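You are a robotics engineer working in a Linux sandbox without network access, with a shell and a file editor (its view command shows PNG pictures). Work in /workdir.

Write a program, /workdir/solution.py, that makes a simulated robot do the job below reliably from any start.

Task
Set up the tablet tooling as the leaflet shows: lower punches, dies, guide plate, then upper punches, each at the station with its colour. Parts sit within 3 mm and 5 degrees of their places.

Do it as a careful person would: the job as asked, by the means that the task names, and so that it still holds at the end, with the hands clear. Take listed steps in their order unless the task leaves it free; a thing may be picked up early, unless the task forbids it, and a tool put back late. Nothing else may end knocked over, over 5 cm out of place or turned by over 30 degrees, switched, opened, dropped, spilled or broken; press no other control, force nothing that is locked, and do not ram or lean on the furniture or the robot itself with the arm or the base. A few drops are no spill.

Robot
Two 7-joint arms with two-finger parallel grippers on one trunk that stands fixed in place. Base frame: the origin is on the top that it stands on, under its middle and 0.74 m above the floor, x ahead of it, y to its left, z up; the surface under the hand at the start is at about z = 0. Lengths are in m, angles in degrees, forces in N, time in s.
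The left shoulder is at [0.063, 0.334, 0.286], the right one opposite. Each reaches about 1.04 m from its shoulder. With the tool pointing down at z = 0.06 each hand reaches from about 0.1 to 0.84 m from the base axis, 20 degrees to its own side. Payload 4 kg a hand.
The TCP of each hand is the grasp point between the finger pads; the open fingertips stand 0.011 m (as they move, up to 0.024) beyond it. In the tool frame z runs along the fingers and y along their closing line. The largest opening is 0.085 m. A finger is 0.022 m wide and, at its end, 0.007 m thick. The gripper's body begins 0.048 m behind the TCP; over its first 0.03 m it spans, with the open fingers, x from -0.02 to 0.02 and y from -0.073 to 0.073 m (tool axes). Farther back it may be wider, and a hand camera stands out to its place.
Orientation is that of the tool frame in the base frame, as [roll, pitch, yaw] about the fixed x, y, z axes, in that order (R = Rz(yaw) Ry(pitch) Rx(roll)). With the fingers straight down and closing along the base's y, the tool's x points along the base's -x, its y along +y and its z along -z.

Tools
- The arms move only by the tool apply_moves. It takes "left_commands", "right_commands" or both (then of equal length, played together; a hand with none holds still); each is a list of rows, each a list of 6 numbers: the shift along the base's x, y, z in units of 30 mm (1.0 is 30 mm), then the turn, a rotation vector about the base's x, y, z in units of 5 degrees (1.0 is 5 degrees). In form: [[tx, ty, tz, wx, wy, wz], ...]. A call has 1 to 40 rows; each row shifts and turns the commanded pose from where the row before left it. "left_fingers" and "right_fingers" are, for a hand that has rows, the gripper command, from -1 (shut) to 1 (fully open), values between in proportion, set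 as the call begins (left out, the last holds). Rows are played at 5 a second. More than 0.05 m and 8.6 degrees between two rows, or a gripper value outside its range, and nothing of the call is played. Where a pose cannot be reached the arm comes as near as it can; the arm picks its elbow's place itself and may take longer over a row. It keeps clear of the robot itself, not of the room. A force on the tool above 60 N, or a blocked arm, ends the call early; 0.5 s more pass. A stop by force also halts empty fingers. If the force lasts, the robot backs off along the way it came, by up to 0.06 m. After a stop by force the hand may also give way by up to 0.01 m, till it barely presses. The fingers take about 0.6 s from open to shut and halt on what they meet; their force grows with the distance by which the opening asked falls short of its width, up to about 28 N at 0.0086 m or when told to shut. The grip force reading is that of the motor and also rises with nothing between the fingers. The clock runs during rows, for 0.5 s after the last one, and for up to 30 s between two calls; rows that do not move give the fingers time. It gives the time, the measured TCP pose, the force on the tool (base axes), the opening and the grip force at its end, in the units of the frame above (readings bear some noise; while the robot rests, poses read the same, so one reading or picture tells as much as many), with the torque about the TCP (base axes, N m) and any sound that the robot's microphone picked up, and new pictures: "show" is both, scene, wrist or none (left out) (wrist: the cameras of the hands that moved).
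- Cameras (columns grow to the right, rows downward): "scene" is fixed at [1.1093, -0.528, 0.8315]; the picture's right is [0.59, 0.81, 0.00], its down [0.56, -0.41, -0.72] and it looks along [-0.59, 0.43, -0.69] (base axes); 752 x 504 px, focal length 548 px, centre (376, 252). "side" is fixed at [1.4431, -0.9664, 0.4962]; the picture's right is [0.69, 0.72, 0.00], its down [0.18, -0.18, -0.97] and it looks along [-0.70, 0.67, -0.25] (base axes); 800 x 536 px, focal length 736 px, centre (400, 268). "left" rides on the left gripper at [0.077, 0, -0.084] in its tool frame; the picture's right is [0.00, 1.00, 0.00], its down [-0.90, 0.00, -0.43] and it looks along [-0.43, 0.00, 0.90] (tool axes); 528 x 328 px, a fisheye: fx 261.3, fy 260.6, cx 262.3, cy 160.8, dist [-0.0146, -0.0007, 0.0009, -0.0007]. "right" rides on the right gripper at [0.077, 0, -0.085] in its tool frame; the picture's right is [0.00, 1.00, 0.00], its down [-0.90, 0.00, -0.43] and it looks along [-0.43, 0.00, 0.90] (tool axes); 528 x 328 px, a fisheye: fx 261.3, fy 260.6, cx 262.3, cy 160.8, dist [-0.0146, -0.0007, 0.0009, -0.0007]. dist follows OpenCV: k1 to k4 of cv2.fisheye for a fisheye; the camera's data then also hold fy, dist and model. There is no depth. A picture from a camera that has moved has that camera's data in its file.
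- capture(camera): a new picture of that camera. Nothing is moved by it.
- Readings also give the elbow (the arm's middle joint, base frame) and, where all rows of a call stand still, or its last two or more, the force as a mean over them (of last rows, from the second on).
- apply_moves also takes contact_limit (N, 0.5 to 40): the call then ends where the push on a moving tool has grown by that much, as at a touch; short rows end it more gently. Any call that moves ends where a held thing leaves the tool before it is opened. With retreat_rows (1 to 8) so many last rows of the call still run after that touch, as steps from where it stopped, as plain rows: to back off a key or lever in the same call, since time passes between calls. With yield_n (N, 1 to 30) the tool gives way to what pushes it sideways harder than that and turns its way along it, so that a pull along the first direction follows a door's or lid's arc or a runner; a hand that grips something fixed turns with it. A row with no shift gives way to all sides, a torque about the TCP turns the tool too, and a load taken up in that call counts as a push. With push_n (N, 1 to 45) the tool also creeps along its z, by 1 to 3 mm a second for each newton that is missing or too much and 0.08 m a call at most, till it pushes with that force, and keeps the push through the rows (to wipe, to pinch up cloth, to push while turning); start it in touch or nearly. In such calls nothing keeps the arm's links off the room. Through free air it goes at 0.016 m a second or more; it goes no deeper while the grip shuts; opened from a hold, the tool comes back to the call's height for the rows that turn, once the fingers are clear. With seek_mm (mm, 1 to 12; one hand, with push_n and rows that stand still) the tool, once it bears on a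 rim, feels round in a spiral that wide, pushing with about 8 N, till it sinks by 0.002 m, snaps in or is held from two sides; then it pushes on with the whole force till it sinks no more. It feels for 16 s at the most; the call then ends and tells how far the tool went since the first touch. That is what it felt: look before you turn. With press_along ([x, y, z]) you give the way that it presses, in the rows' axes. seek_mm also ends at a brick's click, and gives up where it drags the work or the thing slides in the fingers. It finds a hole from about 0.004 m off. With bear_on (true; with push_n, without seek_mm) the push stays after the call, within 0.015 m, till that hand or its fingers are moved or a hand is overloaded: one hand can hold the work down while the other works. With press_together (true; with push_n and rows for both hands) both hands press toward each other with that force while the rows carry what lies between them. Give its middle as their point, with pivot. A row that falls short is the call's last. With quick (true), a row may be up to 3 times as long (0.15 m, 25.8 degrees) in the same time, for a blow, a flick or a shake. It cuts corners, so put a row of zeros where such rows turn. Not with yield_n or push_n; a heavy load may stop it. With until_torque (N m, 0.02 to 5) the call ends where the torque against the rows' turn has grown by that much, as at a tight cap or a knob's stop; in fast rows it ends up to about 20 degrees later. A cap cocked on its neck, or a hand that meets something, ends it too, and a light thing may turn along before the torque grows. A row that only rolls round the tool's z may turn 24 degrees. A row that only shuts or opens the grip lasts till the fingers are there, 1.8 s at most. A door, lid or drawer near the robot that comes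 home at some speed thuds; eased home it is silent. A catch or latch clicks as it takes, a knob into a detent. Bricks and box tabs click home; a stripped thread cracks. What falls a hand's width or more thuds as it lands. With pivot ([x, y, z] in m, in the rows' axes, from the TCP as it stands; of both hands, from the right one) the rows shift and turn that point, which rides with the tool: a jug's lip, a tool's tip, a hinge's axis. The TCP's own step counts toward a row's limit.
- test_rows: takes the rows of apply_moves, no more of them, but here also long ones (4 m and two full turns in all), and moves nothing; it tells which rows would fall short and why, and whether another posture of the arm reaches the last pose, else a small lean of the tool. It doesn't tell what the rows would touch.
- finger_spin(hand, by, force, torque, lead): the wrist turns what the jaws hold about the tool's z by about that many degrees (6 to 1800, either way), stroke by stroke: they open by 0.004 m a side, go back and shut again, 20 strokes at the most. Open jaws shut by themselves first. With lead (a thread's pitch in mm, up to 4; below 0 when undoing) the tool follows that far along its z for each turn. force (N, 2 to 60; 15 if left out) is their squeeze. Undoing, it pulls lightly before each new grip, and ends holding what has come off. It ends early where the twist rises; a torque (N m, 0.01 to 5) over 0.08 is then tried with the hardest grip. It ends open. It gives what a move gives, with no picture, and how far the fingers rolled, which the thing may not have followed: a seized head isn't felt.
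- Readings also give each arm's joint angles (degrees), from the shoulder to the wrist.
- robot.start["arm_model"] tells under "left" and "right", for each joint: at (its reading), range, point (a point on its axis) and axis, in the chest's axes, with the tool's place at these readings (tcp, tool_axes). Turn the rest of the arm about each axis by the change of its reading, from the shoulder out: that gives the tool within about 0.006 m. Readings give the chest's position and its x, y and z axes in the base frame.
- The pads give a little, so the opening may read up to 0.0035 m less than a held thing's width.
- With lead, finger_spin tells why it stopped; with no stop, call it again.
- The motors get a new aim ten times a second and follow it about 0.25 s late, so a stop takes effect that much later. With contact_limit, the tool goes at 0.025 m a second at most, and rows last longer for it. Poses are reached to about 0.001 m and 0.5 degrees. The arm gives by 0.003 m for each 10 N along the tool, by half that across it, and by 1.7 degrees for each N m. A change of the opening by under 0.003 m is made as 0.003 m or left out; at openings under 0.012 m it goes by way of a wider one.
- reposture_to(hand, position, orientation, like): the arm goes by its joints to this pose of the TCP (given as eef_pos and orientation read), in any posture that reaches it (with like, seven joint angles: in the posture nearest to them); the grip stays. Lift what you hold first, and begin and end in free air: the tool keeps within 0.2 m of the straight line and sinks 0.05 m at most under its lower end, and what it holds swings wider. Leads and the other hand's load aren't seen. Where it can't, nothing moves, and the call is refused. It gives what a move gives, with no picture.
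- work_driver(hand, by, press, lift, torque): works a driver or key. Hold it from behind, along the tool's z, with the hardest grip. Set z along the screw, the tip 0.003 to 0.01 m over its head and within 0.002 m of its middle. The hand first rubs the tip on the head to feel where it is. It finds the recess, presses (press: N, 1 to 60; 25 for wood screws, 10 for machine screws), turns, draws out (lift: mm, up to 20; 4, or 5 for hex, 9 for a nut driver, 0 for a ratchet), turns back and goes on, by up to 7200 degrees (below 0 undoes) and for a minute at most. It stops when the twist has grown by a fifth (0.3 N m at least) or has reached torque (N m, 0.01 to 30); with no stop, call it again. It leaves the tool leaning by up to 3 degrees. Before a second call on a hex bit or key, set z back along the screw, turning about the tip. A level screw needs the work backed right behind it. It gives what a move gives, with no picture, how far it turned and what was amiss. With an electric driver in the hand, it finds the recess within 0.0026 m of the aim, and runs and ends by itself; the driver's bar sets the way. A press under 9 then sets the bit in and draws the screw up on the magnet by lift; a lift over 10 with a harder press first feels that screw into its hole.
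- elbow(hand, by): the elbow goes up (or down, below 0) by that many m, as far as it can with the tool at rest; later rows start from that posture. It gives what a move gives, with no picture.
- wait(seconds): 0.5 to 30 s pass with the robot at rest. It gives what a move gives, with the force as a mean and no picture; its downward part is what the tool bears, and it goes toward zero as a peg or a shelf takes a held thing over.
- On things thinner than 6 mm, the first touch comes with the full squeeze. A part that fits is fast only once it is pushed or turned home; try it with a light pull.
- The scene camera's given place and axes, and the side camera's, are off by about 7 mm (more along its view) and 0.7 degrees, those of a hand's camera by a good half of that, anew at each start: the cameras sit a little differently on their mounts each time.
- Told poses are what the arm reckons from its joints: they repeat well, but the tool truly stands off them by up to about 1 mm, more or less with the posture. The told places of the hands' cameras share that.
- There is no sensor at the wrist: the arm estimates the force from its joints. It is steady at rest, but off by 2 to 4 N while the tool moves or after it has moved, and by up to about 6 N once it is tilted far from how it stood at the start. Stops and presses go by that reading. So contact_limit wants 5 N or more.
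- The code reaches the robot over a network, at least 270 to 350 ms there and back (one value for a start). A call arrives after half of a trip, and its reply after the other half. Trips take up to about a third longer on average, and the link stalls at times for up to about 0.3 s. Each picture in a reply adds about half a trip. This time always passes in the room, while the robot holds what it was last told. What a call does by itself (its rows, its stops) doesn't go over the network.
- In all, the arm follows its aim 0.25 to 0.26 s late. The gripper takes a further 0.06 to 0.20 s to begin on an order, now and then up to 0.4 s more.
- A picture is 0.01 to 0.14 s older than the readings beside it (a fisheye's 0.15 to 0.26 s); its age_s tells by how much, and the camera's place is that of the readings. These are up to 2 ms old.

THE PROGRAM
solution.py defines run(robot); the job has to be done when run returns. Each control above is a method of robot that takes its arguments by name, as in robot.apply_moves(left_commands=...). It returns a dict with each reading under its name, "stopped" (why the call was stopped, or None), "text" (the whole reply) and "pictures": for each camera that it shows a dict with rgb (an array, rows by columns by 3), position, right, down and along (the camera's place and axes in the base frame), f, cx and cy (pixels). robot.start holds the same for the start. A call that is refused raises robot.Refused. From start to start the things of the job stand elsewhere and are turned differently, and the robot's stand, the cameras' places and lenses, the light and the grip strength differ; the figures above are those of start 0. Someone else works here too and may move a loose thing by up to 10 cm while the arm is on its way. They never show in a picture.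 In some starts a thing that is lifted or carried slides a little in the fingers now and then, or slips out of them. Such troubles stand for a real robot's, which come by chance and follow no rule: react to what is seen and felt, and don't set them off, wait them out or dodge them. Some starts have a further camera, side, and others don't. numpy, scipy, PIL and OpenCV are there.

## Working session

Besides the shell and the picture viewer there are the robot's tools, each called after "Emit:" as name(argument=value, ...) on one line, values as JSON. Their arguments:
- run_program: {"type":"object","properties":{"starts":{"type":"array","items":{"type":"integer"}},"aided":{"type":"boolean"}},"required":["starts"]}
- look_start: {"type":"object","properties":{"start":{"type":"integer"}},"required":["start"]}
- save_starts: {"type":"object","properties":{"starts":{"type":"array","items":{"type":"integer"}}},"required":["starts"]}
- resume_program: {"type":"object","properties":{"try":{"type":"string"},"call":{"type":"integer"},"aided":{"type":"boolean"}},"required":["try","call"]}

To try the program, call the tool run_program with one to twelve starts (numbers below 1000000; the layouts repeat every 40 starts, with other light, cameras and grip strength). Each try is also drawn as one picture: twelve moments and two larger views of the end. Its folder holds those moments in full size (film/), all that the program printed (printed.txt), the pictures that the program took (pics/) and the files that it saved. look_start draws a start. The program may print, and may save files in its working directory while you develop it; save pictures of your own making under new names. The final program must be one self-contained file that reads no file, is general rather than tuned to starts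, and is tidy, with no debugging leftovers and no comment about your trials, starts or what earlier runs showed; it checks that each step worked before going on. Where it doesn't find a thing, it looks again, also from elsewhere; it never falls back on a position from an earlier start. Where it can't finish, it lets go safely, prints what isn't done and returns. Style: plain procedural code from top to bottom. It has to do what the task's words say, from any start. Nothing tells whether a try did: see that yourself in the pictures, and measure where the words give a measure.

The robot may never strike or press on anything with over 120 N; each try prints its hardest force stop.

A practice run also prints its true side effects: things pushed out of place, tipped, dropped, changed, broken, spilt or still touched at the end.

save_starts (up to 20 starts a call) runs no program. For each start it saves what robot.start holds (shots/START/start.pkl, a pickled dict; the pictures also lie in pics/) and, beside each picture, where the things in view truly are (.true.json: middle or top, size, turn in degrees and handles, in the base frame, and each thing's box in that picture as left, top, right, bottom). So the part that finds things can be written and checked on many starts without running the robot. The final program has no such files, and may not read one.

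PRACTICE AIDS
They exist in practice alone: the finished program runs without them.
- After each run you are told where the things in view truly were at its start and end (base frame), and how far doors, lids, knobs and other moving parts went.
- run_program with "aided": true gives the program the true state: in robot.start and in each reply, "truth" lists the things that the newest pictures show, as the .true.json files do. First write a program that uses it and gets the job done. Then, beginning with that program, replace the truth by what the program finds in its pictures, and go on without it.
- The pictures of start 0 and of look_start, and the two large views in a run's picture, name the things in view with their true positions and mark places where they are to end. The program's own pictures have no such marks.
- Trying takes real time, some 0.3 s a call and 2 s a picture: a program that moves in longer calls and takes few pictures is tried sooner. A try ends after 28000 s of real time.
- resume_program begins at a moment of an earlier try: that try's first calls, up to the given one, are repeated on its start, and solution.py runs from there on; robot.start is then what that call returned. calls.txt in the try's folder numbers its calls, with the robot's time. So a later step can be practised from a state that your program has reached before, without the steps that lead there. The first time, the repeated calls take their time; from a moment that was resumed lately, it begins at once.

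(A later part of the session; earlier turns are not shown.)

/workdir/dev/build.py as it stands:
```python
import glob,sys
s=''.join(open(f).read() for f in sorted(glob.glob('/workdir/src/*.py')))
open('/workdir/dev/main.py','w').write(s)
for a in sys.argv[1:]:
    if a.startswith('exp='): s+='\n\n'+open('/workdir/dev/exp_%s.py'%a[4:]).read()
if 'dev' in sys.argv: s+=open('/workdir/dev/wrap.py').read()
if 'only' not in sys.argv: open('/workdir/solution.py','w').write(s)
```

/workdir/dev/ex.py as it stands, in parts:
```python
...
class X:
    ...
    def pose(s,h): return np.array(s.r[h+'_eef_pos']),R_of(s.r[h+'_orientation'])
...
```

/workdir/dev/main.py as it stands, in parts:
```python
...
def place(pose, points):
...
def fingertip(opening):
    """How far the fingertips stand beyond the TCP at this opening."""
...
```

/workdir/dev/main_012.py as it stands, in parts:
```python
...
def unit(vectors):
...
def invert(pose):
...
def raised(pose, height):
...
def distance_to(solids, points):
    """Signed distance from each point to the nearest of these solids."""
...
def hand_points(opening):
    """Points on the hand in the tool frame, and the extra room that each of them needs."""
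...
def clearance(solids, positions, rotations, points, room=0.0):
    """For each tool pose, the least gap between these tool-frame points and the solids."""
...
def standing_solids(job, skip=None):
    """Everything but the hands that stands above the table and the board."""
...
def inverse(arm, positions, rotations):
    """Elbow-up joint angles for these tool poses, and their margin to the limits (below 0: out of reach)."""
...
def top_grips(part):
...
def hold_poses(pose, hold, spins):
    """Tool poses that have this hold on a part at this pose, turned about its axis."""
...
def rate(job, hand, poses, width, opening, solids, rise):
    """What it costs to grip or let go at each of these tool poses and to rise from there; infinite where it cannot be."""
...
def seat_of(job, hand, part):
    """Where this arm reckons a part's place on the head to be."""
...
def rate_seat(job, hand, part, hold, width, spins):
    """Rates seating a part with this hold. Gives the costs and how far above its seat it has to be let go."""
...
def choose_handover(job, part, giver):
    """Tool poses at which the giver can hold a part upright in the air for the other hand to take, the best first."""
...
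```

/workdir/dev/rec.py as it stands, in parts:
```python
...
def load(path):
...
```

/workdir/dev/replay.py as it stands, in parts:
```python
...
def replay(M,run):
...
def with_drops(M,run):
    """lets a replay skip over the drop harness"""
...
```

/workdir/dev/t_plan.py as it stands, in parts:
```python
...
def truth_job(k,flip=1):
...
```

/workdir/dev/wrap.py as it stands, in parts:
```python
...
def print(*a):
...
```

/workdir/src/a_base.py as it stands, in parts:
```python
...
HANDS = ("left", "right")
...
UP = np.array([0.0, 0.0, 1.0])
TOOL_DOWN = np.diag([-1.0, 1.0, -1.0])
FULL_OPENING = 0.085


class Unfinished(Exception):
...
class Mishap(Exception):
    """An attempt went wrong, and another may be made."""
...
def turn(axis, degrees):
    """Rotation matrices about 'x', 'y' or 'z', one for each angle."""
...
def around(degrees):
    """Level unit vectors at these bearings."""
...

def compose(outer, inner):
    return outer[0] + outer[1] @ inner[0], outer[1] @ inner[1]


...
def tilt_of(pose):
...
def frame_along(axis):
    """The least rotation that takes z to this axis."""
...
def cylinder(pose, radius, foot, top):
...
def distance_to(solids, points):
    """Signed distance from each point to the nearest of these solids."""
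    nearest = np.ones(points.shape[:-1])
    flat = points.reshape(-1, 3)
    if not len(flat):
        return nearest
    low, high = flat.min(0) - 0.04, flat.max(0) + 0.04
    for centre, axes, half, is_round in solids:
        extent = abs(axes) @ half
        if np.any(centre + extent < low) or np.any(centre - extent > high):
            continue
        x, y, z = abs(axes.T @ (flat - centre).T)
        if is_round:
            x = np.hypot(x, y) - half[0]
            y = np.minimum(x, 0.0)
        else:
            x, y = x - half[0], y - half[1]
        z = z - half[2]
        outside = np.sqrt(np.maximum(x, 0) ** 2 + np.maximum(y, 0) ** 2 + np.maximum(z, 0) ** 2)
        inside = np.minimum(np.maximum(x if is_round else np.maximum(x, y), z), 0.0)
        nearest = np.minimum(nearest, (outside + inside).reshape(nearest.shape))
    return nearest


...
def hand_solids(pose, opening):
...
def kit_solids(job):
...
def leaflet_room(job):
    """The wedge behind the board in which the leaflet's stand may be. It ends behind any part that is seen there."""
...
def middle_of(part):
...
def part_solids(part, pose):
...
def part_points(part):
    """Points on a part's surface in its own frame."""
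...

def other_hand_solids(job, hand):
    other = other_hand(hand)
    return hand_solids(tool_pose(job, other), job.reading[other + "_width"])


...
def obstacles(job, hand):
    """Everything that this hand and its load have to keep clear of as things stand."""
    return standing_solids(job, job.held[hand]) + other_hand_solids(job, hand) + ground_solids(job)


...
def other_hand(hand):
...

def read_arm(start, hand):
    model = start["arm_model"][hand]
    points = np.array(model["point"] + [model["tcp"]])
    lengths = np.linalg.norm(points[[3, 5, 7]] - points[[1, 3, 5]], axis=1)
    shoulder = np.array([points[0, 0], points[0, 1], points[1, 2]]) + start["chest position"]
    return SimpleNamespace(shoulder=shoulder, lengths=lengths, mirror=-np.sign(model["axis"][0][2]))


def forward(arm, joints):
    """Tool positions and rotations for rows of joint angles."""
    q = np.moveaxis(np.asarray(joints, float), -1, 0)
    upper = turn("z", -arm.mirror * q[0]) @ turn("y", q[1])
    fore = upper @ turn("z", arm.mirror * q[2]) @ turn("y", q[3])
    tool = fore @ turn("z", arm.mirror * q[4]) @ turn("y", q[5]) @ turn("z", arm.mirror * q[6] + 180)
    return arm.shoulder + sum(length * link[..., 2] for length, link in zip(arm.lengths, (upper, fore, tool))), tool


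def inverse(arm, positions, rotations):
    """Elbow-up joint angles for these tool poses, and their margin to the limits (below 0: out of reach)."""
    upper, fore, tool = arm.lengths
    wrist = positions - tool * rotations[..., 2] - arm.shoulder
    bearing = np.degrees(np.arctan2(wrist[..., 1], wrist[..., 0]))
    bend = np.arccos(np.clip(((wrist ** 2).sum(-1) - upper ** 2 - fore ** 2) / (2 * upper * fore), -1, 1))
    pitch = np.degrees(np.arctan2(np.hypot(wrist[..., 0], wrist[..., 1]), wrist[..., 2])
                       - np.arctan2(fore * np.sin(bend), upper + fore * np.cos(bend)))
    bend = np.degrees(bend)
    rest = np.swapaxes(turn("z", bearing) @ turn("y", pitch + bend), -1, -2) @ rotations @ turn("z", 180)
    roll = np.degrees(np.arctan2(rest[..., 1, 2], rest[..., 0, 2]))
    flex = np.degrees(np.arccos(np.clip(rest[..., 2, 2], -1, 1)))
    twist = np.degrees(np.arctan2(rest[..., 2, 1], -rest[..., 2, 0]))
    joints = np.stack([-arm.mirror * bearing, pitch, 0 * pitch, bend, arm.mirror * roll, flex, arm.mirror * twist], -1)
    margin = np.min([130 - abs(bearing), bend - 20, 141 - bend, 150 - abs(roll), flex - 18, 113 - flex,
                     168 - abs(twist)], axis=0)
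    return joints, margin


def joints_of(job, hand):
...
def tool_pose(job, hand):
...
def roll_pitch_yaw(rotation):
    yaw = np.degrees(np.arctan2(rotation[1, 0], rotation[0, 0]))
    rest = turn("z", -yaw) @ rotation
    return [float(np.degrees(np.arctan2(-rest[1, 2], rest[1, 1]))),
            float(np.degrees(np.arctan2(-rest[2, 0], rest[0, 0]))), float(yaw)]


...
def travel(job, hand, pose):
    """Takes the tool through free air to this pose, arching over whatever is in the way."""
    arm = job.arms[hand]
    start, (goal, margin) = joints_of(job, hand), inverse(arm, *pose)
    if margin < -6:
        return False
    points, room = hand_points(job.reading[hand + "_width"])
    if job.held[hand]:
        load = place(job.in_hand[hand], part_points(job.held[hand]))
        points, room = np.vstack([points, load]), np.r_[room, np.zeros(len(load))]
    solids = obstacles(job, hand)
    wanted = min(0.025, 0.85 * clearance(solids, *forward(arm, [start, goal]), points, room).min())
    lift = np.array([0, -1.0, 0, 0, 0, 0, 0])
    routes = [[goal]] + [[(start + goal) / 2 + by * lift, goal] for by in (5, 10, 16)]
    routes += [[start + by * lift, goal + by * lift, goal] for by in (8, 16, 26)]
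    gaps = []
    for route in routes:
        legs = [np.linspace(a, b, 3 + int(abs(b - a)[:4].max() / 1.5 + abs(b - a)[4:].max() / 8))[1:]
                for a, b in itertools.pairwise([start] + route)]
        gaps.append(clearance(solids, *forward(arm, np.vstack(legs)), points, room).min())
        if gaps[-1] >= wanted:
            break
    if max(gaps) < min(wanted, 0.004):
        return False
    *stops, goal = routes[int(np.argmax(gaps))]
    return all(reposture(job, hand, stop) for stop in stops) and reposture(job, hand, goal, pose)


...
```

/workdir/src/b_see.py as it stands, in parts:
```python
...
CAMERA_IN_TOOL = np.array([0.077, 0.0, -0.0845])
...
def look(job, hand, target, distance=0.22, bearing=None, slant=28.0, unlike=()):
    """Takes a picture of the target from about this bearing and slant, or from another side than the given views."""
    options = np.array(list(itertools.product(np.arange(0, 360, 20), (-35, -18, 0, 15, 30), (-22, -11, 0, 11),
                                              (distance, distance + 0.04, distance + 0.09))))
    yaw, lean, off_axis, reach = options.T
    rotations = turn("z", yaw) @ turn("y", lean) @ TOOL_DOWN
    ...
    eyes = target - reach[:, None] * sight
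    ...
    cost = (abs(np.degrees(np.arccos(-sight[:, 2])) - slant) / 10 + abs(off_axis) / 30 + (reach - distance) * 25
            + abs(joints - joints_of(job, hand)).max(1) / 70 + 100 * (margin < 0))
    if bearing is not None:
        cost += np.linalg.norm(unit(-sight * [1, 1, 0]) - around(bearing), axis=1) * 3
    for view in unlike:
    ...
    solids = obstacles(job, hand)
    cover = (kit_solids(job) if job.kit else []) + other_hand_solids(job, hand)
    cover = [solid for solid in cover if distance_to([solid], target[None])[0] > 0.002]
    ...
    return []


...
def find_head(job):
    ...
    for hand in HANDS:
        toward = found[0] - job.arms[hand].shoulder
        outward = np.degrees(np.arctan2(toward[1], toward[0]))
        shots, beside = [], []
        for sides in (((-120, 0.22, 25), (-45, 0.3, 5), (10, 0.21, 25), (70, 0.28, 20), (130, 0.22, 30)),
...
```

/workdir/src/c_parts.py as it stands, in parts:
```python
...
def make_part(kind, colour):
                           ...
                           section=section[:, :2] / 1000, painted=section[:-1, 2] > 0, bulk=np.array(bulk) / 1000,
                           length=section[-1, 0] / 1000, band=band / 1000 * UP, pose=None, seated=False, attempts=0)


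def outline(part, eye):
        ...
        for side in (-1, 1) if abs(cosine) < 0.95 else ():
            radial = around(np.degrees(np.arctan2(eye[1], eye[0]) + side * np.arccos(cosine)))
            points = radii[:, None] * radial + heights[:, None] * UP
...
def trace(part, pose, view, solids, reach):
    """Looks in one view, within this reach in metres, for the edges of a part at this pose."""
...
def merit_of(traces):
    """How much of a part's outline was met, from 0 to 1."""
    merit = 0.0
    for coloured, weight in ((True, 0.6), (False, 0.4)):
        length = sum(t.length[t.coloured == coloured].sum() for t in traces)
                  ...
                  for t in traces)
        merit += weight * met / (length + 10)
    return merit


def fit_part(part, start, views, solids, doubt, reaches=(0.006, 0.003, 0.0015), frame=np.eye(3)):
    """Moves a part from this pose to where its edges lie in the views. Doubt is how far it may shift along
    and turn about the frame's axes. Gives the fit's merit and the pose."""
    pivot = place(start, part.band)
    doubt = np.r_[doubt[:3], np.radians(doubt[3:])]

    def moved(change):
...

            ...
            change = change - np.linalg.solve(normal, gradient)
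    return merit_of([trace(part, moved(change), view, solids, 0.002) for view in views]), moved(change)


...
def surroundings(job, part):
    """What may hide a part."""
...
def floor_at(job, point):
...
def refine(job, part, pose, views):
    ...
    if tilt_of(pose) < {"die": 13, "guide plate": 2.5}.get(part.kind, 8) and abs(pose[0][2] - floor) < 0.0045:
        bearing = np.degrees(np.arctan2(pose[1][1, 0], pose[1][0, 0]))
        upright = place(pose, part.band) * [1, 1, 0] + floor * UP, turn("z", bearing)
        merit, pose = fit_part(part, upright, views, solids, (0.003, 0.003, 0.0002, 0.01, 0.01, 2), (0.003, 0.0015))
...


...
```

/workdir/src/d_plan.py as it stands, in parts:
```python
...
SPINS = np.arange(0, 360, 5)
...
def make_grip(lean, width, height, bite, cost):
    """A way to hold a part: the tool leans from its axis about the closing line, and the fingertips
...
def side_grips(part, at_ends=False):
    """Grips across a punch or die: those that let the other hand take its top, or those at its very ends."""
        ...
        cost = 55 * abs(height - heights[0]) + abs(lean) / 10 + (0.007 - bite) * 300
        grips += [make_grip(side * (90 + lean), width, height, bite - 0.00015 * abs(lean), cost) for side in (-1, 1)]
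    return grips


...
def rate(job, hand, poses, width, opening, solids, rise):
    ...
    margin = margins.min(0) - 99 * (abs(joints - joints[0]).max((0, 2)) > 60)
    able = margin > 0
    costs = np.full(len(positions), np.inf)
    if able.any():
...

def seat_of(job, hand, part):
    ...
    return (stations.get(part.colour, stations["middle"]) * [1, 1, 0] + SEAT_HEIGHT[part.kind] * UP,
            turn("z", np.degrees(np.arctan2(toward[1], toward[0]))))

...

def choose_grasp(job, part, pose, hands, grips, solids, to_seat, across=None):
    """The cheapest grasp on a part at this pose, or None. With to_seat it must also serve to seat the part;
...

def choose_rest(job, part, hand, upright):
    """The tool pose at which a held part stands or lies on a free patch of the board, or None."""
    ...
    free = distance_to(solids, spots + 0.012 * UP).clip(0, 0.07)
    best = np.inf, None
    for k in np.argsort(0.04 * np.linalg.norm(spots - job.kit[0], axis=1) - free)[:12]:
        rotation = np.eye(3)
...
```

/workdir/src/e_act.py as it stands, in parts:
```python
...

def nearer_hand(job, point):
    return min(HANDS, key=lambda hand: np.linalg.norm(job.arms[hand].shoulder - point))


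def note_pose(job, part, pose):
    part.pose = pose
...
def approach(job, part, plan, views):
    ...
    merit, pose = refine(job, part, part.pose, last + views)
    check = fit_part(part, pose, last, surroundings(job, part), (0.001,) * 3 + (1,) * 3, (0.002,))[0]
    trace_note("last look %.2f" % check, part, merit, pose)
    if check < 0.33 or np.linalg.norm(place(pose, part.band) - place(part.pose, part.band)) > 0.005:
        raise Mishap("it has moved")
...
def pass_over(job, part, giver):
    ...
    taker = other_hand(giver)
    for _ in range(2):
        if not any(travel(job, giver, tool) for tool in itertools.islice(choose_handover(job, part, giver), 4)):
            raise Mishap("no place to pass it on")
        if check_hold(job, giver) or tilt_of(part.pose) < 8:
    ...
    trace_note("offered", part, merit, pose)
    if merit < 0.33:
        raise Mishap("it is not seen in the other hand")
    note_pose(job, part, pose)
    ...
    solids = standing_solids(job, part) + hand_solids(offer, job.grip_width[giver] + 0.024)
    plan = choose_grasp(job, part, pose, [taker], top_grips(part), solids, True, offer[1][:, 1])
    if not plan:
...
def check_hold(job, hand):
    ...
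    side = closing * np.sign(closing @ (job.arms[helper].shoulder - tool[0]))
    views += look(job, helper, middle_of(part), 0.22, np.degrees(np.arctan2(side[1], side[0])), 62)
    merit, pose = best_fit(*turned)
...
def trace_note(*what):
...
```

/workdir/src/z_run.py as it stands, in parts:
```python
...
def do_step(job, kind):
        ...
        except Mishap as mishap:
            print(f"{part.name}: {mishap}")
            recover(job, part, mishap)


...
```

View /workdir/v/s.png

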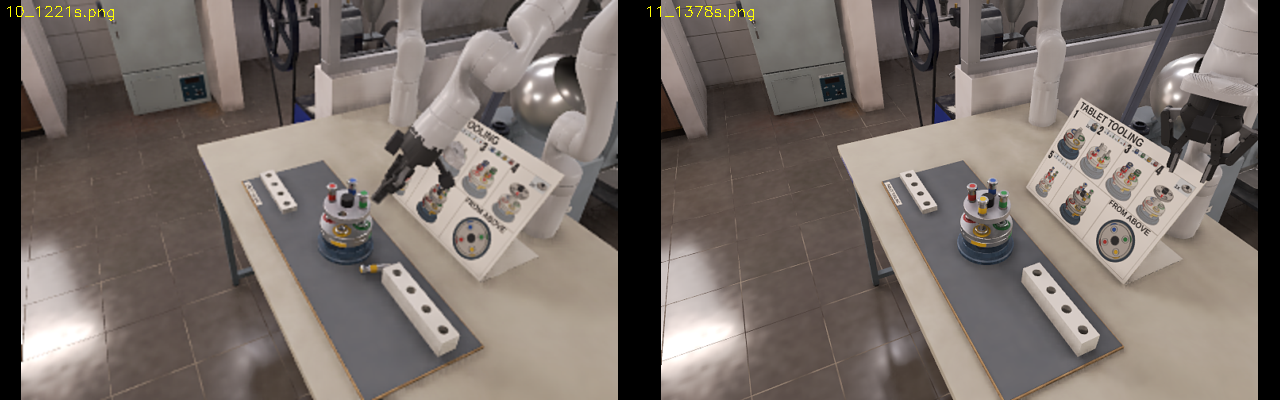

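```bash
cd /workdir/dev && cat > d41b.py <<'E'
from replay import *
import main_012 as M
np.set_printoptions(precision=2)
for f in ('41','4'):
    job,name,giver=pickle.load(open('/tmp/ho%s.pkl'%f,'rb'))[0]
    part=job.held[giver]; print(name,giver,job.kit[0],job.in_hand[giver])
    hold=M.invert(job.in_hand[giver]); solids=M.standing_solids(job,part)
    inward=M.unit(np.array([0.6,-job.arms[giver].mirror,0.]))
    for x,y,z in [(0.38,-.16,.22),(0.45,-.08,.22),(0.52,-.08,.22),(0.45,0,.22),(0.59,-.16,.22),(0.59,0,.22),(0.38,0,.22)]:
        poses=M.hold_poses((np.array([x,y,z]),np.eye(3)),hold,M.SPINS)
        j,m=M.inverse(job.arms[giver],*poses)
        c=M.rate(job,giver,poses,.019,.085,solids,.02)
        f=poses[1][...,2]@inward
        print(x,y,z,'free %.3f'%M.distance_to(solids,np.array([[x,y,z]]))[0],'able',(m>0).sum(),'ok',np.isfinite(c).sum(),'facing',(np.isfinite(c)&(f>.6)).sum(), j[np.argmax(f)].round(0))
    print(list(M.itertools.islice(M.choose_handover(job,part,giver),2)))
E
python3 d41b.py
```

```text
yellow lower punch left [0.52 0.12 0.  ] (array([ 0.02, -0.  ,  0.02]), array([[ 0.  , -0.  , -1.  ],
       [ 0.97,  0.26,  0.  ],
       [ 0.26, -0.97,  0.  ]]))
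0.38 -0.16 0.22 free 0.117 able 30 ok 12 facing 6 [  53.   52.    0.  141. -173.  104.    2.]
0.45 -0.08 0.22 free 1.000 able 30 ok 13 facing 9 [  29.   52.    0.  141. -148.  102.    7.]
0.52 -0.08 0.22 free 1.000 able 29 ok 16 facing 11 [  23.   51.    0.  130. -143.   91.    0.]
0.45 0 0.22 free 1.000 able 26 ok 7 facing 7 [  12.   54.    0.  146. -130.  104.   16.]
0.59 -0.16 0.22 free 1.000 able 24 ok 14 facing 11 [  29.   53.    0.  111. -148.   77.   -8.]
0.59 0 0.22 free 1.000 able 29 ok 12 facing 8 [   7.   51.    0.  121. -127.   86.   -6.]
0.38 0 0.22 free 0.116 able 24 ok 11 facing 6 [  16.   65.    0.  159. -127.  120.   34.]
[]
blue upper punch left [0.56 0.03 0.  ] (array([-0.05, -0.  ,  0.05]), array([[ 0.38, -0.27,  0.88],
       [-0.57, -0.82,  0.  ],
       [ 0.72, -0.51, -0.47]]))
0.38 -0.16 0.22 free 0.075 able 35 ok 18 facing 9 [  54.   15.    0.  130. -168.   28.  172.]
0.45 -0.08 0.22 free 0.134 able 36 ok 36 facing 16 [  32.   15.    0.  130. -133.   34.  152.]
0.52 -0.08 0.22 free 1.000 able 35 ok 34 facing 16 [  26.   21.    0.  120. -120.   34.  142.]
0.45 0 0.22 free 0.134 able 38 ok 38 facing 16 [  17.   12.    0.  136. -116.   42.  147.]
0.59 -0.16 0.22 free 1.000 able 28 ok 26 facing 15 [  31.   31.    0.  102. -113.   27.  130.]
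0.59 0 0.22 free 0.034 able 34 ok 33 facing 16 [  11.   25.    0.  113. -100.   43.  132.]
0.38 0 0.22 free 0.075 able 34 ok 19 facing 8 [  23.    4.    0.  146. -126.   41.  153.]
[]
```

```bash
cd /workdir/dev && cat > d41c.py <<'E'
from replay import *
import main_012 as M, time
np.set_printoptions(precision=2)
cg=M.choose_grasp
def cg2(job,part,pose,hands,grips,solids,to_seat,across=None):
    t=time.time(); p=cg(job,part,pose,hands,grips,solids,to_seat,across); print('  ',pose[0],across,p and (round(p.cost,2),p.opening),'%.2f'%(time.time()-t)); return p
M.choose_grasp=cg2
job,name,giver=pickle.load(open('/tmp/ho41.pkl','rb'))[0]
part=job.held[giver]
print(list(M.itertools.islice(M.choose_handover(job,part,giver),2)))
for g in M.top_grips(part): print(g.cost, M.rate_seat(job,'right',part,g.hold,g.width,M.SPINS)[0].min())
E
python3 d41c.py | tail -32
```

```text
   [ 0.45 -0.    0.22] [0.98 0.17 0.  ] None 0.40
   [0.45 0.   0.22] [1.   0.09 0.  ] None 0.41
   [0.59 0.   0.22] [1.   0.09 0.  ] None 0.40
   [ 0.45 -0.    0.22] [ 1. -0.  0.] None 0.41
   [ 0.59 -0.    0.22] [ 1. -0.  0.] None 0.40
   [0.59 0.   0.22] [ 1.   -0.09  0.  ] None 0.36
   [ 0.59 -0.    0.22] [ 0.98 -0.17  0.  ] None 0.36
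   [0.38 0.   0.22] [ 1.   -0.09  0.  ] None 0.35
   [ 0.45 -0.08  0.22] [0.98 0.17 0.  ] None 0.33
   [0.59 0.   0.22] [ 0.97 -0.26  0.  ] None 0.38
   [ 0.38 -0.    0.22] [ 0.98 -0.17  0.  ] None 0.39
[]
0.0 inf
0.8888888888888888 inf
0.8888888888888888 inf
1.6666666666666667 inf
1.6666666666666667 inf
2.4444444444444446 inf
2.4444444444444446 inf
3.3333333333333335 inf
3.3333333333333335 inf
4.222222222222222 inf
4.222222222222222 inf
```

```bash
cd /workdir/dev && cat > d41d.py <<'E'
from replay import *
import main_012 as M, time
np.set_printoptions(precision=3)
job,name,giver=pickle.load(open('/tmp/ho41.pkl','rb'))[0]
part=job.held[giver]
g=M.top_grips(part)[0]
for hand in M.HANDS:
    seat=M.seat_of(job,hand,part); c,drop=M.rate_seat(job,hand,part,g.hold,g.width,M.SPINS); print(hand,seat[0],drop,c.min())
    poses=M.hold_poses(M.raised(seat,drop),g.hold,M.SPINS); print(M.inverse(job.arms[hand],*poses)[1].max())
    pts,room=M.hand_points(g.width+.008)
    for s in M.standing_solids(job,part):
        gap=M.clearance([s],*poses,pts,room)
        if gap.max()<0.01: print('  ',s[0],s[2],gap.max())
E
python3 d41d.py
```

```text
left [0.542 0.152 0.021] 0.014999999999999986 1.9190924961816327
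34.93276081934937
   [0.515 0.124 0.044] [0.064 0.064 0.044] 0.0021044466367332315
   [0.515 0.124 0.114] [0.014 0.014 0.025] 0.00435586045870224
right [0.542 0.151 0.021] 0.014999999999999986 inf
18.536319921510284
   [0.515 0.124 0.044] [0.064 0.064 0.044] 0.0021044466367332315
   [0.515 0.124 0.114] [0.014 0.014 0.025] 0.004189620100417021
```

```bash
cd /workdir
python3 - <<'E'
import re
def sub(f,a,b,n=1):
    s=open(f).read(); assert s.count(a)>=1,(f,a); open(f,'w').write(s.replace(a,b) if n==0 else s.replace(a,b,n))
A='src/a_base.py'
sub(A,"low, high = flat.min(0) - 0.04, flat.max(0) + 0.04","low, high = flat.min(0) - 0.08, flat.max(0) + 0.08")
sub(A,'''def other_hand_solids(job, hand):
    other = other_hand(hand)
    return hand_solids(tool_pose(job, other), job.reading[other + "_width"])
''','''def other_arm_solids(job, hand):
    other = other_hand(hand)
    corners = skeleton(job.arms[other], joints_of(job, other))[0]
    links = [cylinder((a, frame_along(b - a)), LINK_RADIUS, 0.0, np.linalg.norm(b - a) + 0.03)
             for a, b in itertools.pairwise(corners[:3])]
    return links + hand_solids(tool_pose(job, other), job.reading[other + "_width"])
''')
sub(A,"standing_solids(job, job.held[hand]) + other_hand_solids(job, hand)","standing_solids(job, job.held[hand]) + other_arm_solids(job, hand)")
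sub(A,"FULL_OPENING = 0.085\n","FULL_OPENING = 0.085\nLINK_RADIUS = 0.05\n")
sub(A,'''def forward(arm, joints):
    """Tool positions and rotations for rows of joint angles."""
''','''def skeleton(arm, joints):
    """The places of shoulder, elbow, wrist and TCP, and the tool's rotation, for rows of joint angles."""
''')
sub(A,'''    return arm.shoulder + sum(length * link[..., 2] for length, link in zip(arm.lengths, (upper, fore, tool))), tool
''','''    links = [length * link[..., 2] for length, link in zip(arm.lengths, (upper, fore, tool))]
    return arm.shoulder + np.cumsum([0 * links[0]] + links, axis=0), tool


def forward(arm, joints):
    corners, rotation = skeleton(arm, joints)
    return corners[3], rotation


def link_gap(arm, joints, solids):
    """The least gap between the arm's long links and these solids, for rows of joint angles."""
    shoulder, elbow, wrist, _ = skeleton(arm, joints)[0]
    points = np.concatenate([np.linspace(shoulder, elbow, 12)[3:], np.linspace(elbow, wrist, 7)])
    return distance_to(solids, points).min(0) - LINK_RADIUS
''')
sub(A,'''    solids = obstacles(job, hand)
    wanted = min(0.025, 0.85 * clearance(solids, *forward(arm, [start, goal]), points, room).min())
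''','''    solids, tall = obstacles(job, hand), leaflet_room(job) + other_arm_solids(job, hand)

    def least_gap(joints):
        return min(clearance(solids, *forward(arm, joints), points, room).min(), link_gap(arm, joints, tall).min())

    wanted = min(0.025, 0.85 * least_gap([start, goal]))
''')
sub(A,"gaps.append(clearance(solids, *forward(arm, np.vstack(legs)), points, room).min())","gaps.append(least_gap(np.vstack(legs)))")
sub(A,"bend - 20, 141 - bend","bend - 16, 141 - bend")
B='src/b_see.py'
sub(B,"cover = (kit_solids(job) if job.kit else []) + other_hand_solids(job, hand)","cover = (kit_solids(job) if job.kit else []) + other_arm_solids(job, hand)")
sub(B,'''            + abs(joints - joints_of(job, hand)).max(1) / 70 + 100 * (margin < 0))
''','''            + abs(joints - joints_of(job, hand)).max(1) / 70 + 100 * (margin < 0))
    cost += 100 * (link_gap(job.arms[hand], joints, leaflet_room(job) + other_arm_solids(job, hand)) < 0.02)
''')
C='src/c_parts.py'
sub(C,'''    """How much of a part's outline was met, from 0 to 1."""
    merit = 0.0
''','''    """How much of a part's outline was met, from 0 to 1, and the most that these views allowed."""
    merit = utmost = 0.0
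''')
sub(C,'''        merit += weight * met / (length + 10)
    return merit
''','''        merit += weight * met / (length + 10)
        utmost += weight * length / (length + 10)
    return merit, utmost


def is_there(part, pose, views, solids):
    """Whether what these views can show of a part agrees with this pose."""
    merit, utmost = merit_of([trace(part, pose, view, solids, 0.002) for view in views])
    return merit >= 0.35 * utmost
''')
sub(C,"for view in views]), moved(change)","for view in views])[0], moved(change)")
E
grep -n "other_hand_solids" src/*.py
```

```text
(no output)
```

```bash
cd /workdir && python3 - <<'E'
def sub(f,a,b,n=1):
    s=open(f).read(); assert s.count(a)>=1,(f,a); open(f,'w').write(s.replace(a,b) if n==0 else s.replace(a,b,n))
D='src/d_plan.py'
sub(D,'''    able = margin > 0
    costs =''','''    margin = np.minimum(margin, 500 * link_gap(job.arms[hand], joints[0], leaflet_room(job)))
    able = margin > 0
    costs =''')
E
python3 dev/build.py only; cd dev; cat > t_sg.py <<'E'
from t_plan import *
job=truth_job(int(sys.argv[1]))
for name in ('red lower punch','red upper punch','red die'):
    q=[p for p in job.parts if p.name==name][0]
    for g in M.side_grips(q):
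        tip=M.place(g.hold,M.fingertip(g.width)*M.UP); R=g.hold[1]
        solids=M.hand_solids(g.hold,g.width+0.024); res=[]
        for t in M.top_grips(q)[:7]:
            poses=M.hold_poses((np.zeros(3),np.eye(3)),t.hold,M.SPINS)
            res.append((M.clearance(solids,*poses,*M.hand_points(t.width+0.014))>0.004).sum())
        if g.cost<9 and abs(np.hypot(*tip[:2])-0.007)<0.0043 and round(g.cost*1000)%1==0: print(name,'h %.0f'%(tip[2]*1e3),'toolz.z %.2f'%R[2,2],'cam up' if R[2,0]>0 else 'cam down','cost %.1f'%g.cost,np.array(res))
E
python3 t_sg.py 0 | awk '!s[$1 $2 $3 $4 $5 $6 $7 $8 $9]++' | head -120
```

```text
red lower punch h 18 toolz.z -0.00 cam down cost 0.0 [72 72 72 72 72 72 72]
red lower punch h 18 toolz.z -0.00 cam up cost 0.0 [72 72 72 72 72 72 63]
red lower punch h 19 toolz.z 0.24 cam down cost 1.4 [72 72 72 72 72 72 72]
red lower punch h 19 toolz.z 0.24 cam up cost 1.4 [72 72 72 72 72 72 72]
red lower punch h 17 toolz.z -0.24 cam down cost 1.4 [72 72 72 72 72 72 61]
red lower punch h 17 toolz.z -0.24 cam up cost 1.4 [46 38 37 35 35 35 35]
red lower punch h 26 toolz.z -0.00 cam down cost 0.4 [72 72 72 72 72 72 72]
red lower punch h 26 toolz.z -0.00 cam up cost 0.4 [72 72 72 72 65 57 63]
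red lower punch h 27 toolz.z 0.24 cam down cost 1.8 [72 72 72 72 72 72 72]
red lower punch h 27 toolz.z 0.24 cam up cost 1.8 [72 72 72 72 72 72 72]
red lower punch h 25 toolz.z -0.24 cam down cost 1.8 [72 72 72 72 72 72 61]
red lower punch h 25 toolz.z -0.24 cam up cost 1.8 [37 33 33 35 35 37 37]
red lower punch h 10 toolz.z -0.00 cam down cost 0.4 [72 72 72 72 72 72 72]
red lower punch h 10 toolz.z -0.00 cam up cost 0.4 [72 72 72 72 72 72 65]
red lower punch h 11 toolz.z 0.24 cam down cost 1.8 [72 72 72 72 72 72 72]
red lower punch h 11 toolz.z 0.24 cam up cost 1.8 [72 72 72 72 72 72 72]
red lower punch h 9 toolz.z -0.24 cam down cost 1.8 [72 72 72 72 72 72 72]
red lower punch h 9 toolz.z -0.24 cam up cost 1.8 [46 46 37 31 35 33 33]
red upper punch h 47 toolz.z -0.00 cam down cost 0.0 [72 72 72 72 72 72 72]
red upper punch h 47 toolz.z -0.00 cam up cost 0.0 [72 72 72 72 65 57 63]
red upper punch h 48 toolz.z 0.24 cam down cost 1.4 [72 72 72 72 72 72 72]
red upper punch h 48 toolz.z 0.24 cam up cost 1.4 [72 72 72 72 72 72 72]
red upper punch h 46 toolz.z -0.24 cam down cost 1.4 [72 72 72 72 72 72 61]
red upper punch h 46 toolz.z -0.24 cam up cost 1.4 [37 27 27 31 31 33 33]
red upper punch h 38 toolz.z -0.00 cam down cost 0.5 [72 72 72 72 72 72 72]
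red upper punch h 38 toolz.z -0.00 cam up cost 0.5 [72 72 72 72 72 72 63]
red upper punch h 39 toolz.z 0.24 cam down cost 1.9 [72 72 72 72 72 72 72]
red upper punch h 39 toolz.z 0.24 cam up cost 1.9 [72 72 72 72 72 72 72]
red upper punch h 37 toolz.z -0.24 cam down cost 1.9 [72 72 72 72 72 72 61]
red upper punch h 37 toolz.z -0.24 cam up cost 1.9 [46 46 37 31 31 33 33]
red upper punch h 56 toolz.z -0.00 cam down cost 0.5 [72 72 72 72 72 72 72]
red upper punch h 56 toolz.z -0.00 cam up cost 0.5 [72 72 65 64 63 57 59]
red upper punch h 57 toolz.z 0.24 cam down cost 1.9 [72 72 72 72 72 72 72]
red upper punch h 57 toolz.z 0.24 cam up cost 1.9 [72 72 72 72 72 72 67]
red upper punch h 55 toolz.z -0.24 cam down cost 1.9 [68 68 68 68 57 44 35]
red upper punch h 55 toolz.z -0.24 cam up cost 1.9 [17 27 27 31 31 29 29]
red upper punch h 30 toolz.z -0.00 cam down cost 0.9 [72 72 72 72 72 72 72]
red upper punch h 30 toolz.z -0.00 cam up cost 0.9 [72 72 72 72 72 72 65]
red upper punch h 31 toolz.z 0.24 cam down cost 2.3 [72 72 72 72 72 72 72]
red upper punch h 31 toolz.z 0.24 cam up cost 2.3 [72 72 72 72 72 72 72]
red upper punch h 29 toolz.z -0.24 cam down cost 2.3 [72 72 72 72 72 72 72]
red upper punch h 29 toolz.z -0.24 cam up cost 2.3 [46 46 37 29 33 33 33]
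red upper punch h 7 toolz.z -0.00 cam down cost 2.2 [72 72 72 72 72 72 72]
red upper punch h 7 toolz.z -0.00 cam up cost 2.2 [72 72 72 72 72 72 72]
red upper punch h 8 toolz.z 0.24 cam down cost 3.6 [72 72 72 72 72 72 72]
red upper punch h 8 toolz.z 0.24 cam up cost 3.6 [72 72 72 72 72 72 72]
red upper punch h 6 toolz.z -0.24 cam down cost 3.6 [72 72 72 72 72 72 72]
red upper punch h 6 toolz.z -0.24 cam up cost 3.6 [72 72 72 72 72 60 53]
red die h 9 toolz.z -0.00 cam down cost 0.0 [18 16 16 18 18 18 18]
red die h 9 toolz.z -0.00 cam up cost 0.0 [18 16 16 18 18 16 16]
red die h 10 toolz.z 0.24 cam down cost 1.4 [22 22 22 24 24 24 24]
red die h 10 toolz.z 0.24 cam up cost 1.4 [22 22 22 24 24 24 24]
red die h 8 toolz.z -0.24 cam down cost 1.4 [18 14 14  4  4  0  0]
red die h 8 toolz.z -0.24 cam up cost 1.4 [0 0 0 0 0 0 0]
red die h 4 toolz.z -0.00 cam down cost 0.3 [22 22 22 22 22 26 26]
red die h 4 toolz.z -0.00 cam up cost 0.3 [22 22 22 22 22 20 20]
red die h 5 toolz.z 0.24 cam down cost 1.7 [26 28 28 34 34 34 34]
red die h 5 toolz.z 0.24 cam up cost 1.7 [26 28 28 34 34 34 34]
red die h 3 toolz.z -0.24 cam down cost 1.7 [18 16 16 10 10  4  4]
red die h 3 toolz.z -0.24 cam up cost 1.7 [0 0 0 0 0 0 0]
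```

```bash
cd /workdir && python3 - <<'E'
s=open('src/d_plan.py').read()
a=s.index('def choose_grasp'); b=s.index('def choose_rest')
new='''def choose_grasp(job, hand, part, pose, grips, solids, to_seat=False, limit=np.inf, across=None):
    """The cheapest grasp on a part at this pose that costs less than the limit, or None. With to_seat it must
    also serve to seat the part; across is the closing line of a hand that holds it already."""
    best = None
    for grip in sorted(grips, key=lambda grip: grip.cost):
        if grip.cost + 0.8 > limit:
            break
        poses = hold_poses(pose, grip.hold, SPINS)
        extra = grip.cost + (3 * abs(poses[1][..., 1] @ across) if across is not None else 0.0)
        extra = extra + np.where(poses[1][:, 2, 2] < -0.74, 16 * poses[1][:, 2, 1] ** 2, np.inf)
        if to_seat and np.isfinite(extra).any():
            onward = rate_seat(job, hand, part, grip.hold, grip.width, SPINS)[0]
            extra += np.tile(onward.reshape(4, -1).min(0), 4) if part.kind == "guide plate" else onward.min()
        for room, dearer in ((0.022, 0.0), (0.014, 0.6), (0.008, 2.0), (0.005, 4.0)):
            useful = np.flatnonzero(extra + dearer < limit - 0.3)
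            if not len(useful):
                break
            costs = rate(job, hand, (poses[0][useful], poses[1][useful]), grip.width, grip.width + room,
                         solids, 0.12 if across is None else 0.035) + extra[useful] + dearer
            if costs.min() < limit:
                limit, spun = costs.min(), turn("z", SPINS[useful[np.argmin(costs)]])
                best = SimpleNamespace(cost=limit, hand=hand, width=grip.width, opening=grip.width + room,
                                       hold=compose((np.zeros(3), spun), grip.hold))
    return best


def choose_stroke(job, hand, part, solids, end, way, length):
    """The cheapest straight stroke of the shut fingers against this end of a lying part: its cost and its two poses."""
    rotations = np.array([turn("z", bearing_of(way) + yaw) @ turn("y", lean) @ TOOL_DOWN
                          for yaw in range(0, 360, 90) for lean in (0, 12, -12)])
    start, stop = -0.028 * way, (length - 0.012) * way
    best = np.inf, None
    for aside, height in itertools.product((0, 0.005, -0.005), (0.005, 0.009)):
        tips = place(part.pose, end * part.length * UP) * [1, 1, 0] + aside * np.cross(UP, way)
        tools = tips + (floor_at(job, middle_of(part)) + height) * UP - fingertip(0.0) * rotations[..., 2]
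        costs = np.max([rate(job, hand, (tools + along, rotations), 0.0, 0.0, solids + own, 0.12)
                        for along, own in ((start, part_solids(part, part.pose)), (stop / 2, []), (stop, []))], axis=0)
        costs += 100 * (abs(aside) + height) + 10 * (1 + rotations[:, 2, 2])
        k = np.argmin(costs)
        if costs[k] < best[0]:
            best = costs[k], [(tools[k] + along, rotations[k]) for along in (start, stop)]
    return best


def choose_push(job, hand, part, solids):
    """A stroke that pushes a lying part lengthwise to where it can be gripped, or None."""
    axis, points = unit(part.pose[1][:, 2] * [1, 1, 0]), place(part.pose, part_points(part))
    best, limit = None, np.inf
    for length, end, veer in itertools.product((0.05, 0.08, 0.11, 0.14), (0, 1), (0, 18, -18)):
        way = turn("z", veer) @ axis * (1 - 2 * end)
        swept = distance_to(solids, points + np.linspace(0, length, 8)[:, None, None] * way).min()
        cost = 15 * length + abs(veer) / 6 + (1 - end)
        if swept < min(0.0, distance_to(solids, points).min()) - 0.002 or cost + 2 > limit:
            continue
        for share in (0.75, 1.0):
            there = part.pose[0] + share * length * way, part.pose[1]
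            grasps = [choose_grasp(job, side, part, there, side_grips(part)[:2], solids) for side in HANDS]
            cost += min([5.0] + [grasp.cost for grasp in grasps if grasp])
        effort, stroke = choose_stroke(job, hand, part, solids, end, way, length) if cost + 1 < limit else (np.inf, None)
        if cost + effort < limit:
            limit = cost + effort
            best = SimpleNamespace(cost=limit / 5, hand=hand, stroke=stroke)
    return best


def choose_handover(job, giver, part, hold, width):
    """Tool poses at which the giver can hold a part upright in the air for the other hand to take, the best first."""
    taker, solids = other_hand(giver), standing_solids(job, part)
    grips = [grip for grip in top_grips(part) if rate_seat(job, taker, part, grip.hold, grip.width, SPINS)[0].min() < 9]
    inward = unit(np.array([0.6, -job.arms[giver].mirror, 0.0]))
    options = []
    for x, y, z in itertools.product((0.38, 0.45, 0.52, 0.59), np.arange(-0.16, 0.17, 0.08), (0.17, 0.22, 0.27)):
        spot = np.array([x, y, z])
        if not grips or distance_to(solids, spot[None])[0] < 0.04 or np.linalg.norm((spot - job.kit[0])[:2]) < 0.13:
            continue
        poses = hold_poses((spot, np.eye(3)), hold, SPINS[::2])
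        facing = poses[1][..., 2] @ inward
        poses = poses[0][facing > 0.6], poses[1][facing > 0.6]
        costs = rate(job, giver, poses, width, FULL_OPENING, solids, 0.02) + 3 * (1 - facing[facing > 0.6])
        costs += 8 * (z + abs(y) + abs(x - job.kit[0][0]) / 2)
        options += sorted(zip(costs, *poses), key=lambda option: option[0])[:2]
    for cost, *tool in sorted(options, key=lambda option: option[0])[:30]:
        if np.isfinite(cost) and clearance(solids, tool[0][None], tool[1][None], *hand_points(FULL_OPENING))[0] > 0.02:
            if choose_grasp(job, taker, part, compose(tool, invert(hold)), grips,
                            solids + hand_solids(tool, width + 0.024), True, 9, tool[1][:, 1]):
                yield tuple(tool)


def plan_for(job, part):
    """What to do with a part where it is: seat it, pass it on, or only shift or push it to a better place."""
    solids, best = standing_solids(job, part), None
    by_top = tilt_of(part.pose) < 20 or part.kind == "guide plate"
    nearer = nearer_hand(job, middle_of(part))
    for (purpose, trouble), hand in itertools.product((("seat", 0), ("pass", 10), ("shift", 15), ("push", 18)),
                                                      (nearer, other_hand(nearer))):
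        trouble += 2 * part.failures.count((purpose, hand))
        limit = best.cost - trouble if best else np.inf
        if limit < 1 or by_top and purpose in ("pass", "push"):
            continue
        if purpose == "push":
            plan = choose_push(job, hand, part, solids)
        else:
            grips = top_grips(part) if by_top or purpose == "seat" else side_grips(part, purpose == "shift")
            plan = choose_grasp(job, hand, part, part.pose, grips, solids, purpose == "seat", limit)
        if plan and plan.cost < limit and (purpose != "pass" or any(choose_handover(job, hand, part, plan.hold, plan.width))):
            best, plan.purpose, plan.cost = plan, purpose, trouble + plan.cost
    return best


'''
s=s[:a]+new+s[b:]
s=s.replace('''        grips += [make_grip(side * (90 + lean), width, height, bite - 0.00015 * abs(lean), cost) for side in (-1, 1)]
    return grips''','''        grips += [make_grip(side * (90 + lean), width, height, bite - 0.00015 * abs(lean), cost) for side in (-1, 1)]
    return [grip for grip in grips if at_ends or place(grip.hold, CAMERA_IN_TOOL)[2] < part.length + 0.065]''')
s=s.replace('''turn("z", np.degrees(np.arctan2(toward[1], toward[0]))))''','''turn("z", bearing_of(toward)))''')
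s=s.replace('''np.argsort(0.04 * np.linalg.norm(spots - job.kit[0], axis=1) - free)[:12]''','''np.argsort(0.08 * np.linalg.norm(spots - between, axis=1) - free)[:12]''')
s=s.replace('''    best = np.inf, None
    for k in np.argsort''','''    between, best = np.array([0.55, 0.0, 0.0]), (np.inf, None)
    for k in np.argsort''')
open('src/d_plan.py','w').write(s)
def sub(f,a,b,n=1):
    s=open(f).read(); assert s.count(a)>=1,(f,a); open(f,'w').write(s.replace(a,b) if n==0 else s.replace(a,b,n))
A='src/a_base.py'
sub(A,'''def compose(outer''','''def bearing_of(vector):
    return np.degrees(np.arctan2(vector[..., 1], vector[..., 0]))


def compose(outer''')
sub(A,"bearing = np.degrees(np.arctan2(wrist[..., 1], wrist[..., 0]))","bearing = bearing_of(wrist)")
sub(A,"yaw = np.degrees(np.arctan2(rotation[1, 0], rotation[0, 0]))","yaw = bearing_of(rotation[:, 0])")
sub(A,'''def read_arm(''','''def nearer_hand(job, point):
    return min(HANDS, key=lambda hand: np.linalg.norm(job.arms[hand].shoulder - point))


def read_arm(''')
sub('src/b_see.py','''        toward = found[0] - job.arms[hand].shoulder
        outward = np.degrees(np.arctan2(toward[1], toward[0]))
''','''        outward = bearing_of(found[0] - job.arms[hand].shoulder)
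''')
sub('src/c_parts.py','''        bearing = np.degrees(np.arctan2(pose[1][1, 0], pose[1][0, 0]))
        upright = place(pose, part.band) * [1, 1, 0] + floor * UP, turn("z", bearing)''','''        upright = place(pose, part.band) * [1, 1, 0] + floor * UP, turn("z", bearing_of(pose[1][:, 0]))''')
sub('src/c_parts.py',"around(np.degrees(np.arctan2(eye[1], eye[0]) + side * np.arccos(cosine)))","around(bearing_of(eye) + side * np.degrees(np.arccos(cosine)))")
sub('src/c_parts.py',"pose=None, seated=False, attempts=0)","pose=None, seated=False, attempts=0, failures=[])")
E='src/e_act.py'
sub(E,'''def nearer_hand(job, point):
    return min(HANDS, key=lambda hand: np.linalg.norm(job.arms[hand].shoulder - point))


''','')
sub(E,'''    check = fit_part(part, pose, last, surroundings(job, part), (0.001,) * 3 + (1,) * 3, (0.002,))[0]
    trace_note("last look %.2f" % check, part, merit, pose)
    if check < 0.33 or np''','''    check = is_there(part, pose, last, surroundings(job, part))
    trace_note("last look %.2f/%.2f" % merit_of([trace(part, pose, last[0], surroundings(job, part), 0.002)]), part, merit, pose)
    if not check or np''')
sub(E,"itertools.islice(choose_handover(job, part, giver), 4)","itertools.islice(offers, 4)")
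sub(E,'''    for _ in range(2):
        if not any(travel''','''    for _ in range(2):
        offers = choose_handover(job, giver, part, invert(job.in_hand[giver]), job.grip_width[giver])
        if not any(travel''')
sub(E,"plan = choose_grasp(job, part, pose, [taker], top_grips(part), solids, True, offer[1][:, 1])","plan = choose_grasp(job, taker, part, pose, top_grips(part), solids, True, across=offer[1][:, 1])")
sub(E,"np.degrees(np.arctan2(side[1], side[0]))","bearing_of(side)")
sub(E,'''    if merit < 0.33:
        raise Mishap("it does not sit right''','''    if not is_there(part, pose, views, solids):
        raise Mishap("it does not sit right''')
sub(E,'''    if merit < 0.33:
        raise Mishap("it is not seen in the other''','''    if not views or not is_there(part, pose, views, surroundings(job, part)):
        raise Mishap("it is not seen in the other''')
sub('src/z_run.py','''            print(f"{part.name}: {mishap}")
''','''            print(f"{part.name}: {mishap}")
            part.failures.append((plan.purpose, plan.hand))
''')
E
python3 dev/build.py only; cd dev; cat > t_ho.py <<'E'
from t_plan import *
for k in map(int,sys.argv[1:]):
    job=truth_job(k); out=[]; T=time.time()
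    for kind in M.SEAT_HEIGHT:
        while todo:=[q for q in job.parts if q.kind==kind and not q.seated and q.pose]:
            plans=[M.plan_for(job,q) for q in todo]; i=np.argmin([p.cost if p else 99 for p in plans]); q,p=todo[i],plans[i]
            nm=q.colour[0]+kind[0]
            if not p: out.append(q.name+' NONE')
            elif p.purpose=='push': out.append('%s push %s %.1f %s'%(nm,p.hand[0],p.cost,[M.place(M.invert(job.kit),M.place(t,.024*M.UP))*1e3 for t in p.stroke]))
            elif p.purpose!='seat' or p.cost>3.5:
                job.in_hand[p.hand]=M.invert(p.hold); job.grip_width[p.hand]=p.width
                tool=next(M.choose_handover(job,p.hand,q,p.hold,p.width),None) if p.purpose=='pass' else M.choose_rest(job,q,p.hand,M.tilt_of(q.pose)<20) if p.purpose=='shift' else None
                out.append('%s %s %s %.1f h%.0f '%(nm,p.purpose,p.hand[0],p.cost,M.place(p.hold,M.fingertip(p.width)*M.UP)[2]*1e3)+('%s'%(tool[0]*100).round() if tool else ''))
            q.seated=True; q.pose=M.seat_of(job,'left',q)
    print(k,'%.0fs'%(time.time()-T),' | '.join(out),flush=True)
E
(timeout 570 python3 t_ho.py $(seq 0 2 38) > /tmp/a.txt 2>&1 & timeout 570 python3 t_ho.py $(seq 1 2 39) > /tmp/b.txt 2>&1; wait); sort -n /tmp/a.txt /tmp/b.txt
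```

```text
0 28s rl pass r 10.4 h18 [52. 14. 24.] | ru pass l 10.2 h47 [38.  2. 22.]
1 57s ru push l 19.3 [array([-99.61, 249.89,  14.23]), array([-99.61, 375.89,  14.23])]
2 17s ru pass l 10.7 h47 [58.  2. 32.]
3 11s ru pass l 11.4 h38 [58. 18. 21.]
4 25s ru pass l 15.4 h55 [44. -6. 24.]
5 17s ru pass l 10.2 h47 [45.  2. 27.]
6 14s ru pass l 10.6 h47 [58. 18. 22.]
7 37s ru pass r 14.0 h30 [ 59. -10.  30.]
8 15s ru pass l 10.7 h47 [51. 10. 22.]
9 23s gl pass r 11.6 h17 [45. -2. 19.] | bl pass r 12.2 h17 [45. -2. 19.] | ru pass l 10.2 h47 [59. -6. 32.]
10 15s ru pass l 11.7 h56 [59. 18. 23.]
11 33s ru pass r 16.5 h6 [ 59. -10.  19.]
12 13s 
13 14s ru pass l 10.2 h47 [45.  2. 27.]
14 12s yl seat l 3.6 h57 
15 14s ru pass l 10.2 h47 [58. 18. 22.]
16 9s 
17 13s ru pass l 11.7 h47 [52.  2. 32.]
18 20s ru shift l 17.5 h98 [48. -4.  4.]
19 17s ru pass l 10.2 h47 [59. 18. 22.]
20 16s bl pass r 11.6 h19 [ 59. -10.  28.] | ru pass l 11.2 h47 [59. -6. 32.]
21 34s yu pass l 10.2 h47 [59.  2. 27.] | ru shift l 18.0 h98 [48. -5.  4.]
22 19s yl pass r 12.2 h19 [58. -2. 23.] | ru pass l 11.7 h56 [59.  2. 28.]
23 35s gl pass r 11.8 h18 [ 59. -18.  19.] | rl pass r 12.0 h17 [ 45. -10.  19.] | ru shift l 17.2 h91 [ 48. -10.   4.]
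24 15s gl pass r 10.4 h18 [ 58. -10.  19.] | ru pass l 10.4 h47 [45.  2. 27.]
25 16s gl pass r 10.3 h18 [ 58. -10.  19.] | ru pass l 10.3 h47 [58. 10. 22.]
26 14s ru pass l 10.3 h47 [58.  2. 32.]
27 31s gl seat r 4.6 h57  | ru pass r 14.9 h30 [ 59. -10.  30.]
28 17s ru pass l 10.2 h47 [58. 18. 22.]
29 21s gl pass r 10.4 h18 [51. -2. 19.] | ru shift l 16.3 h72 [52. -1.  4.]
30 17s ru pass l 12.8 h7 [59.  2. 23.]
31 9s bl pass r 11.6 h19 [59. 14. 28.]
32 19s yl pass r 12.6 h19 [ 59. -10.  28.] | ru pass l 10.2 h47 [58. -6. 32.]
33 19s gl pass r 10.3 h18 [ 51. -10.  19.] | ru pass l 12.5 h7 [38.  2. 23.]
34 27s ru shift l 17.8 h98 [64. 15.  4.]
35 13s ru pass l 11.1 h47 [52.  2. 32.]
36 21s yl seat l 3.7 h57  | yu pass l 11.2 h38 [45.  2. 26.] | ru pass l 14.0 h7 [45.  2. 28.]
37 42s ru push l 19.5 [array([-77.74, 243.75,  18.24]), array([-86.53, 369.44,  18.24])]
38 9s 
39 15s 
```

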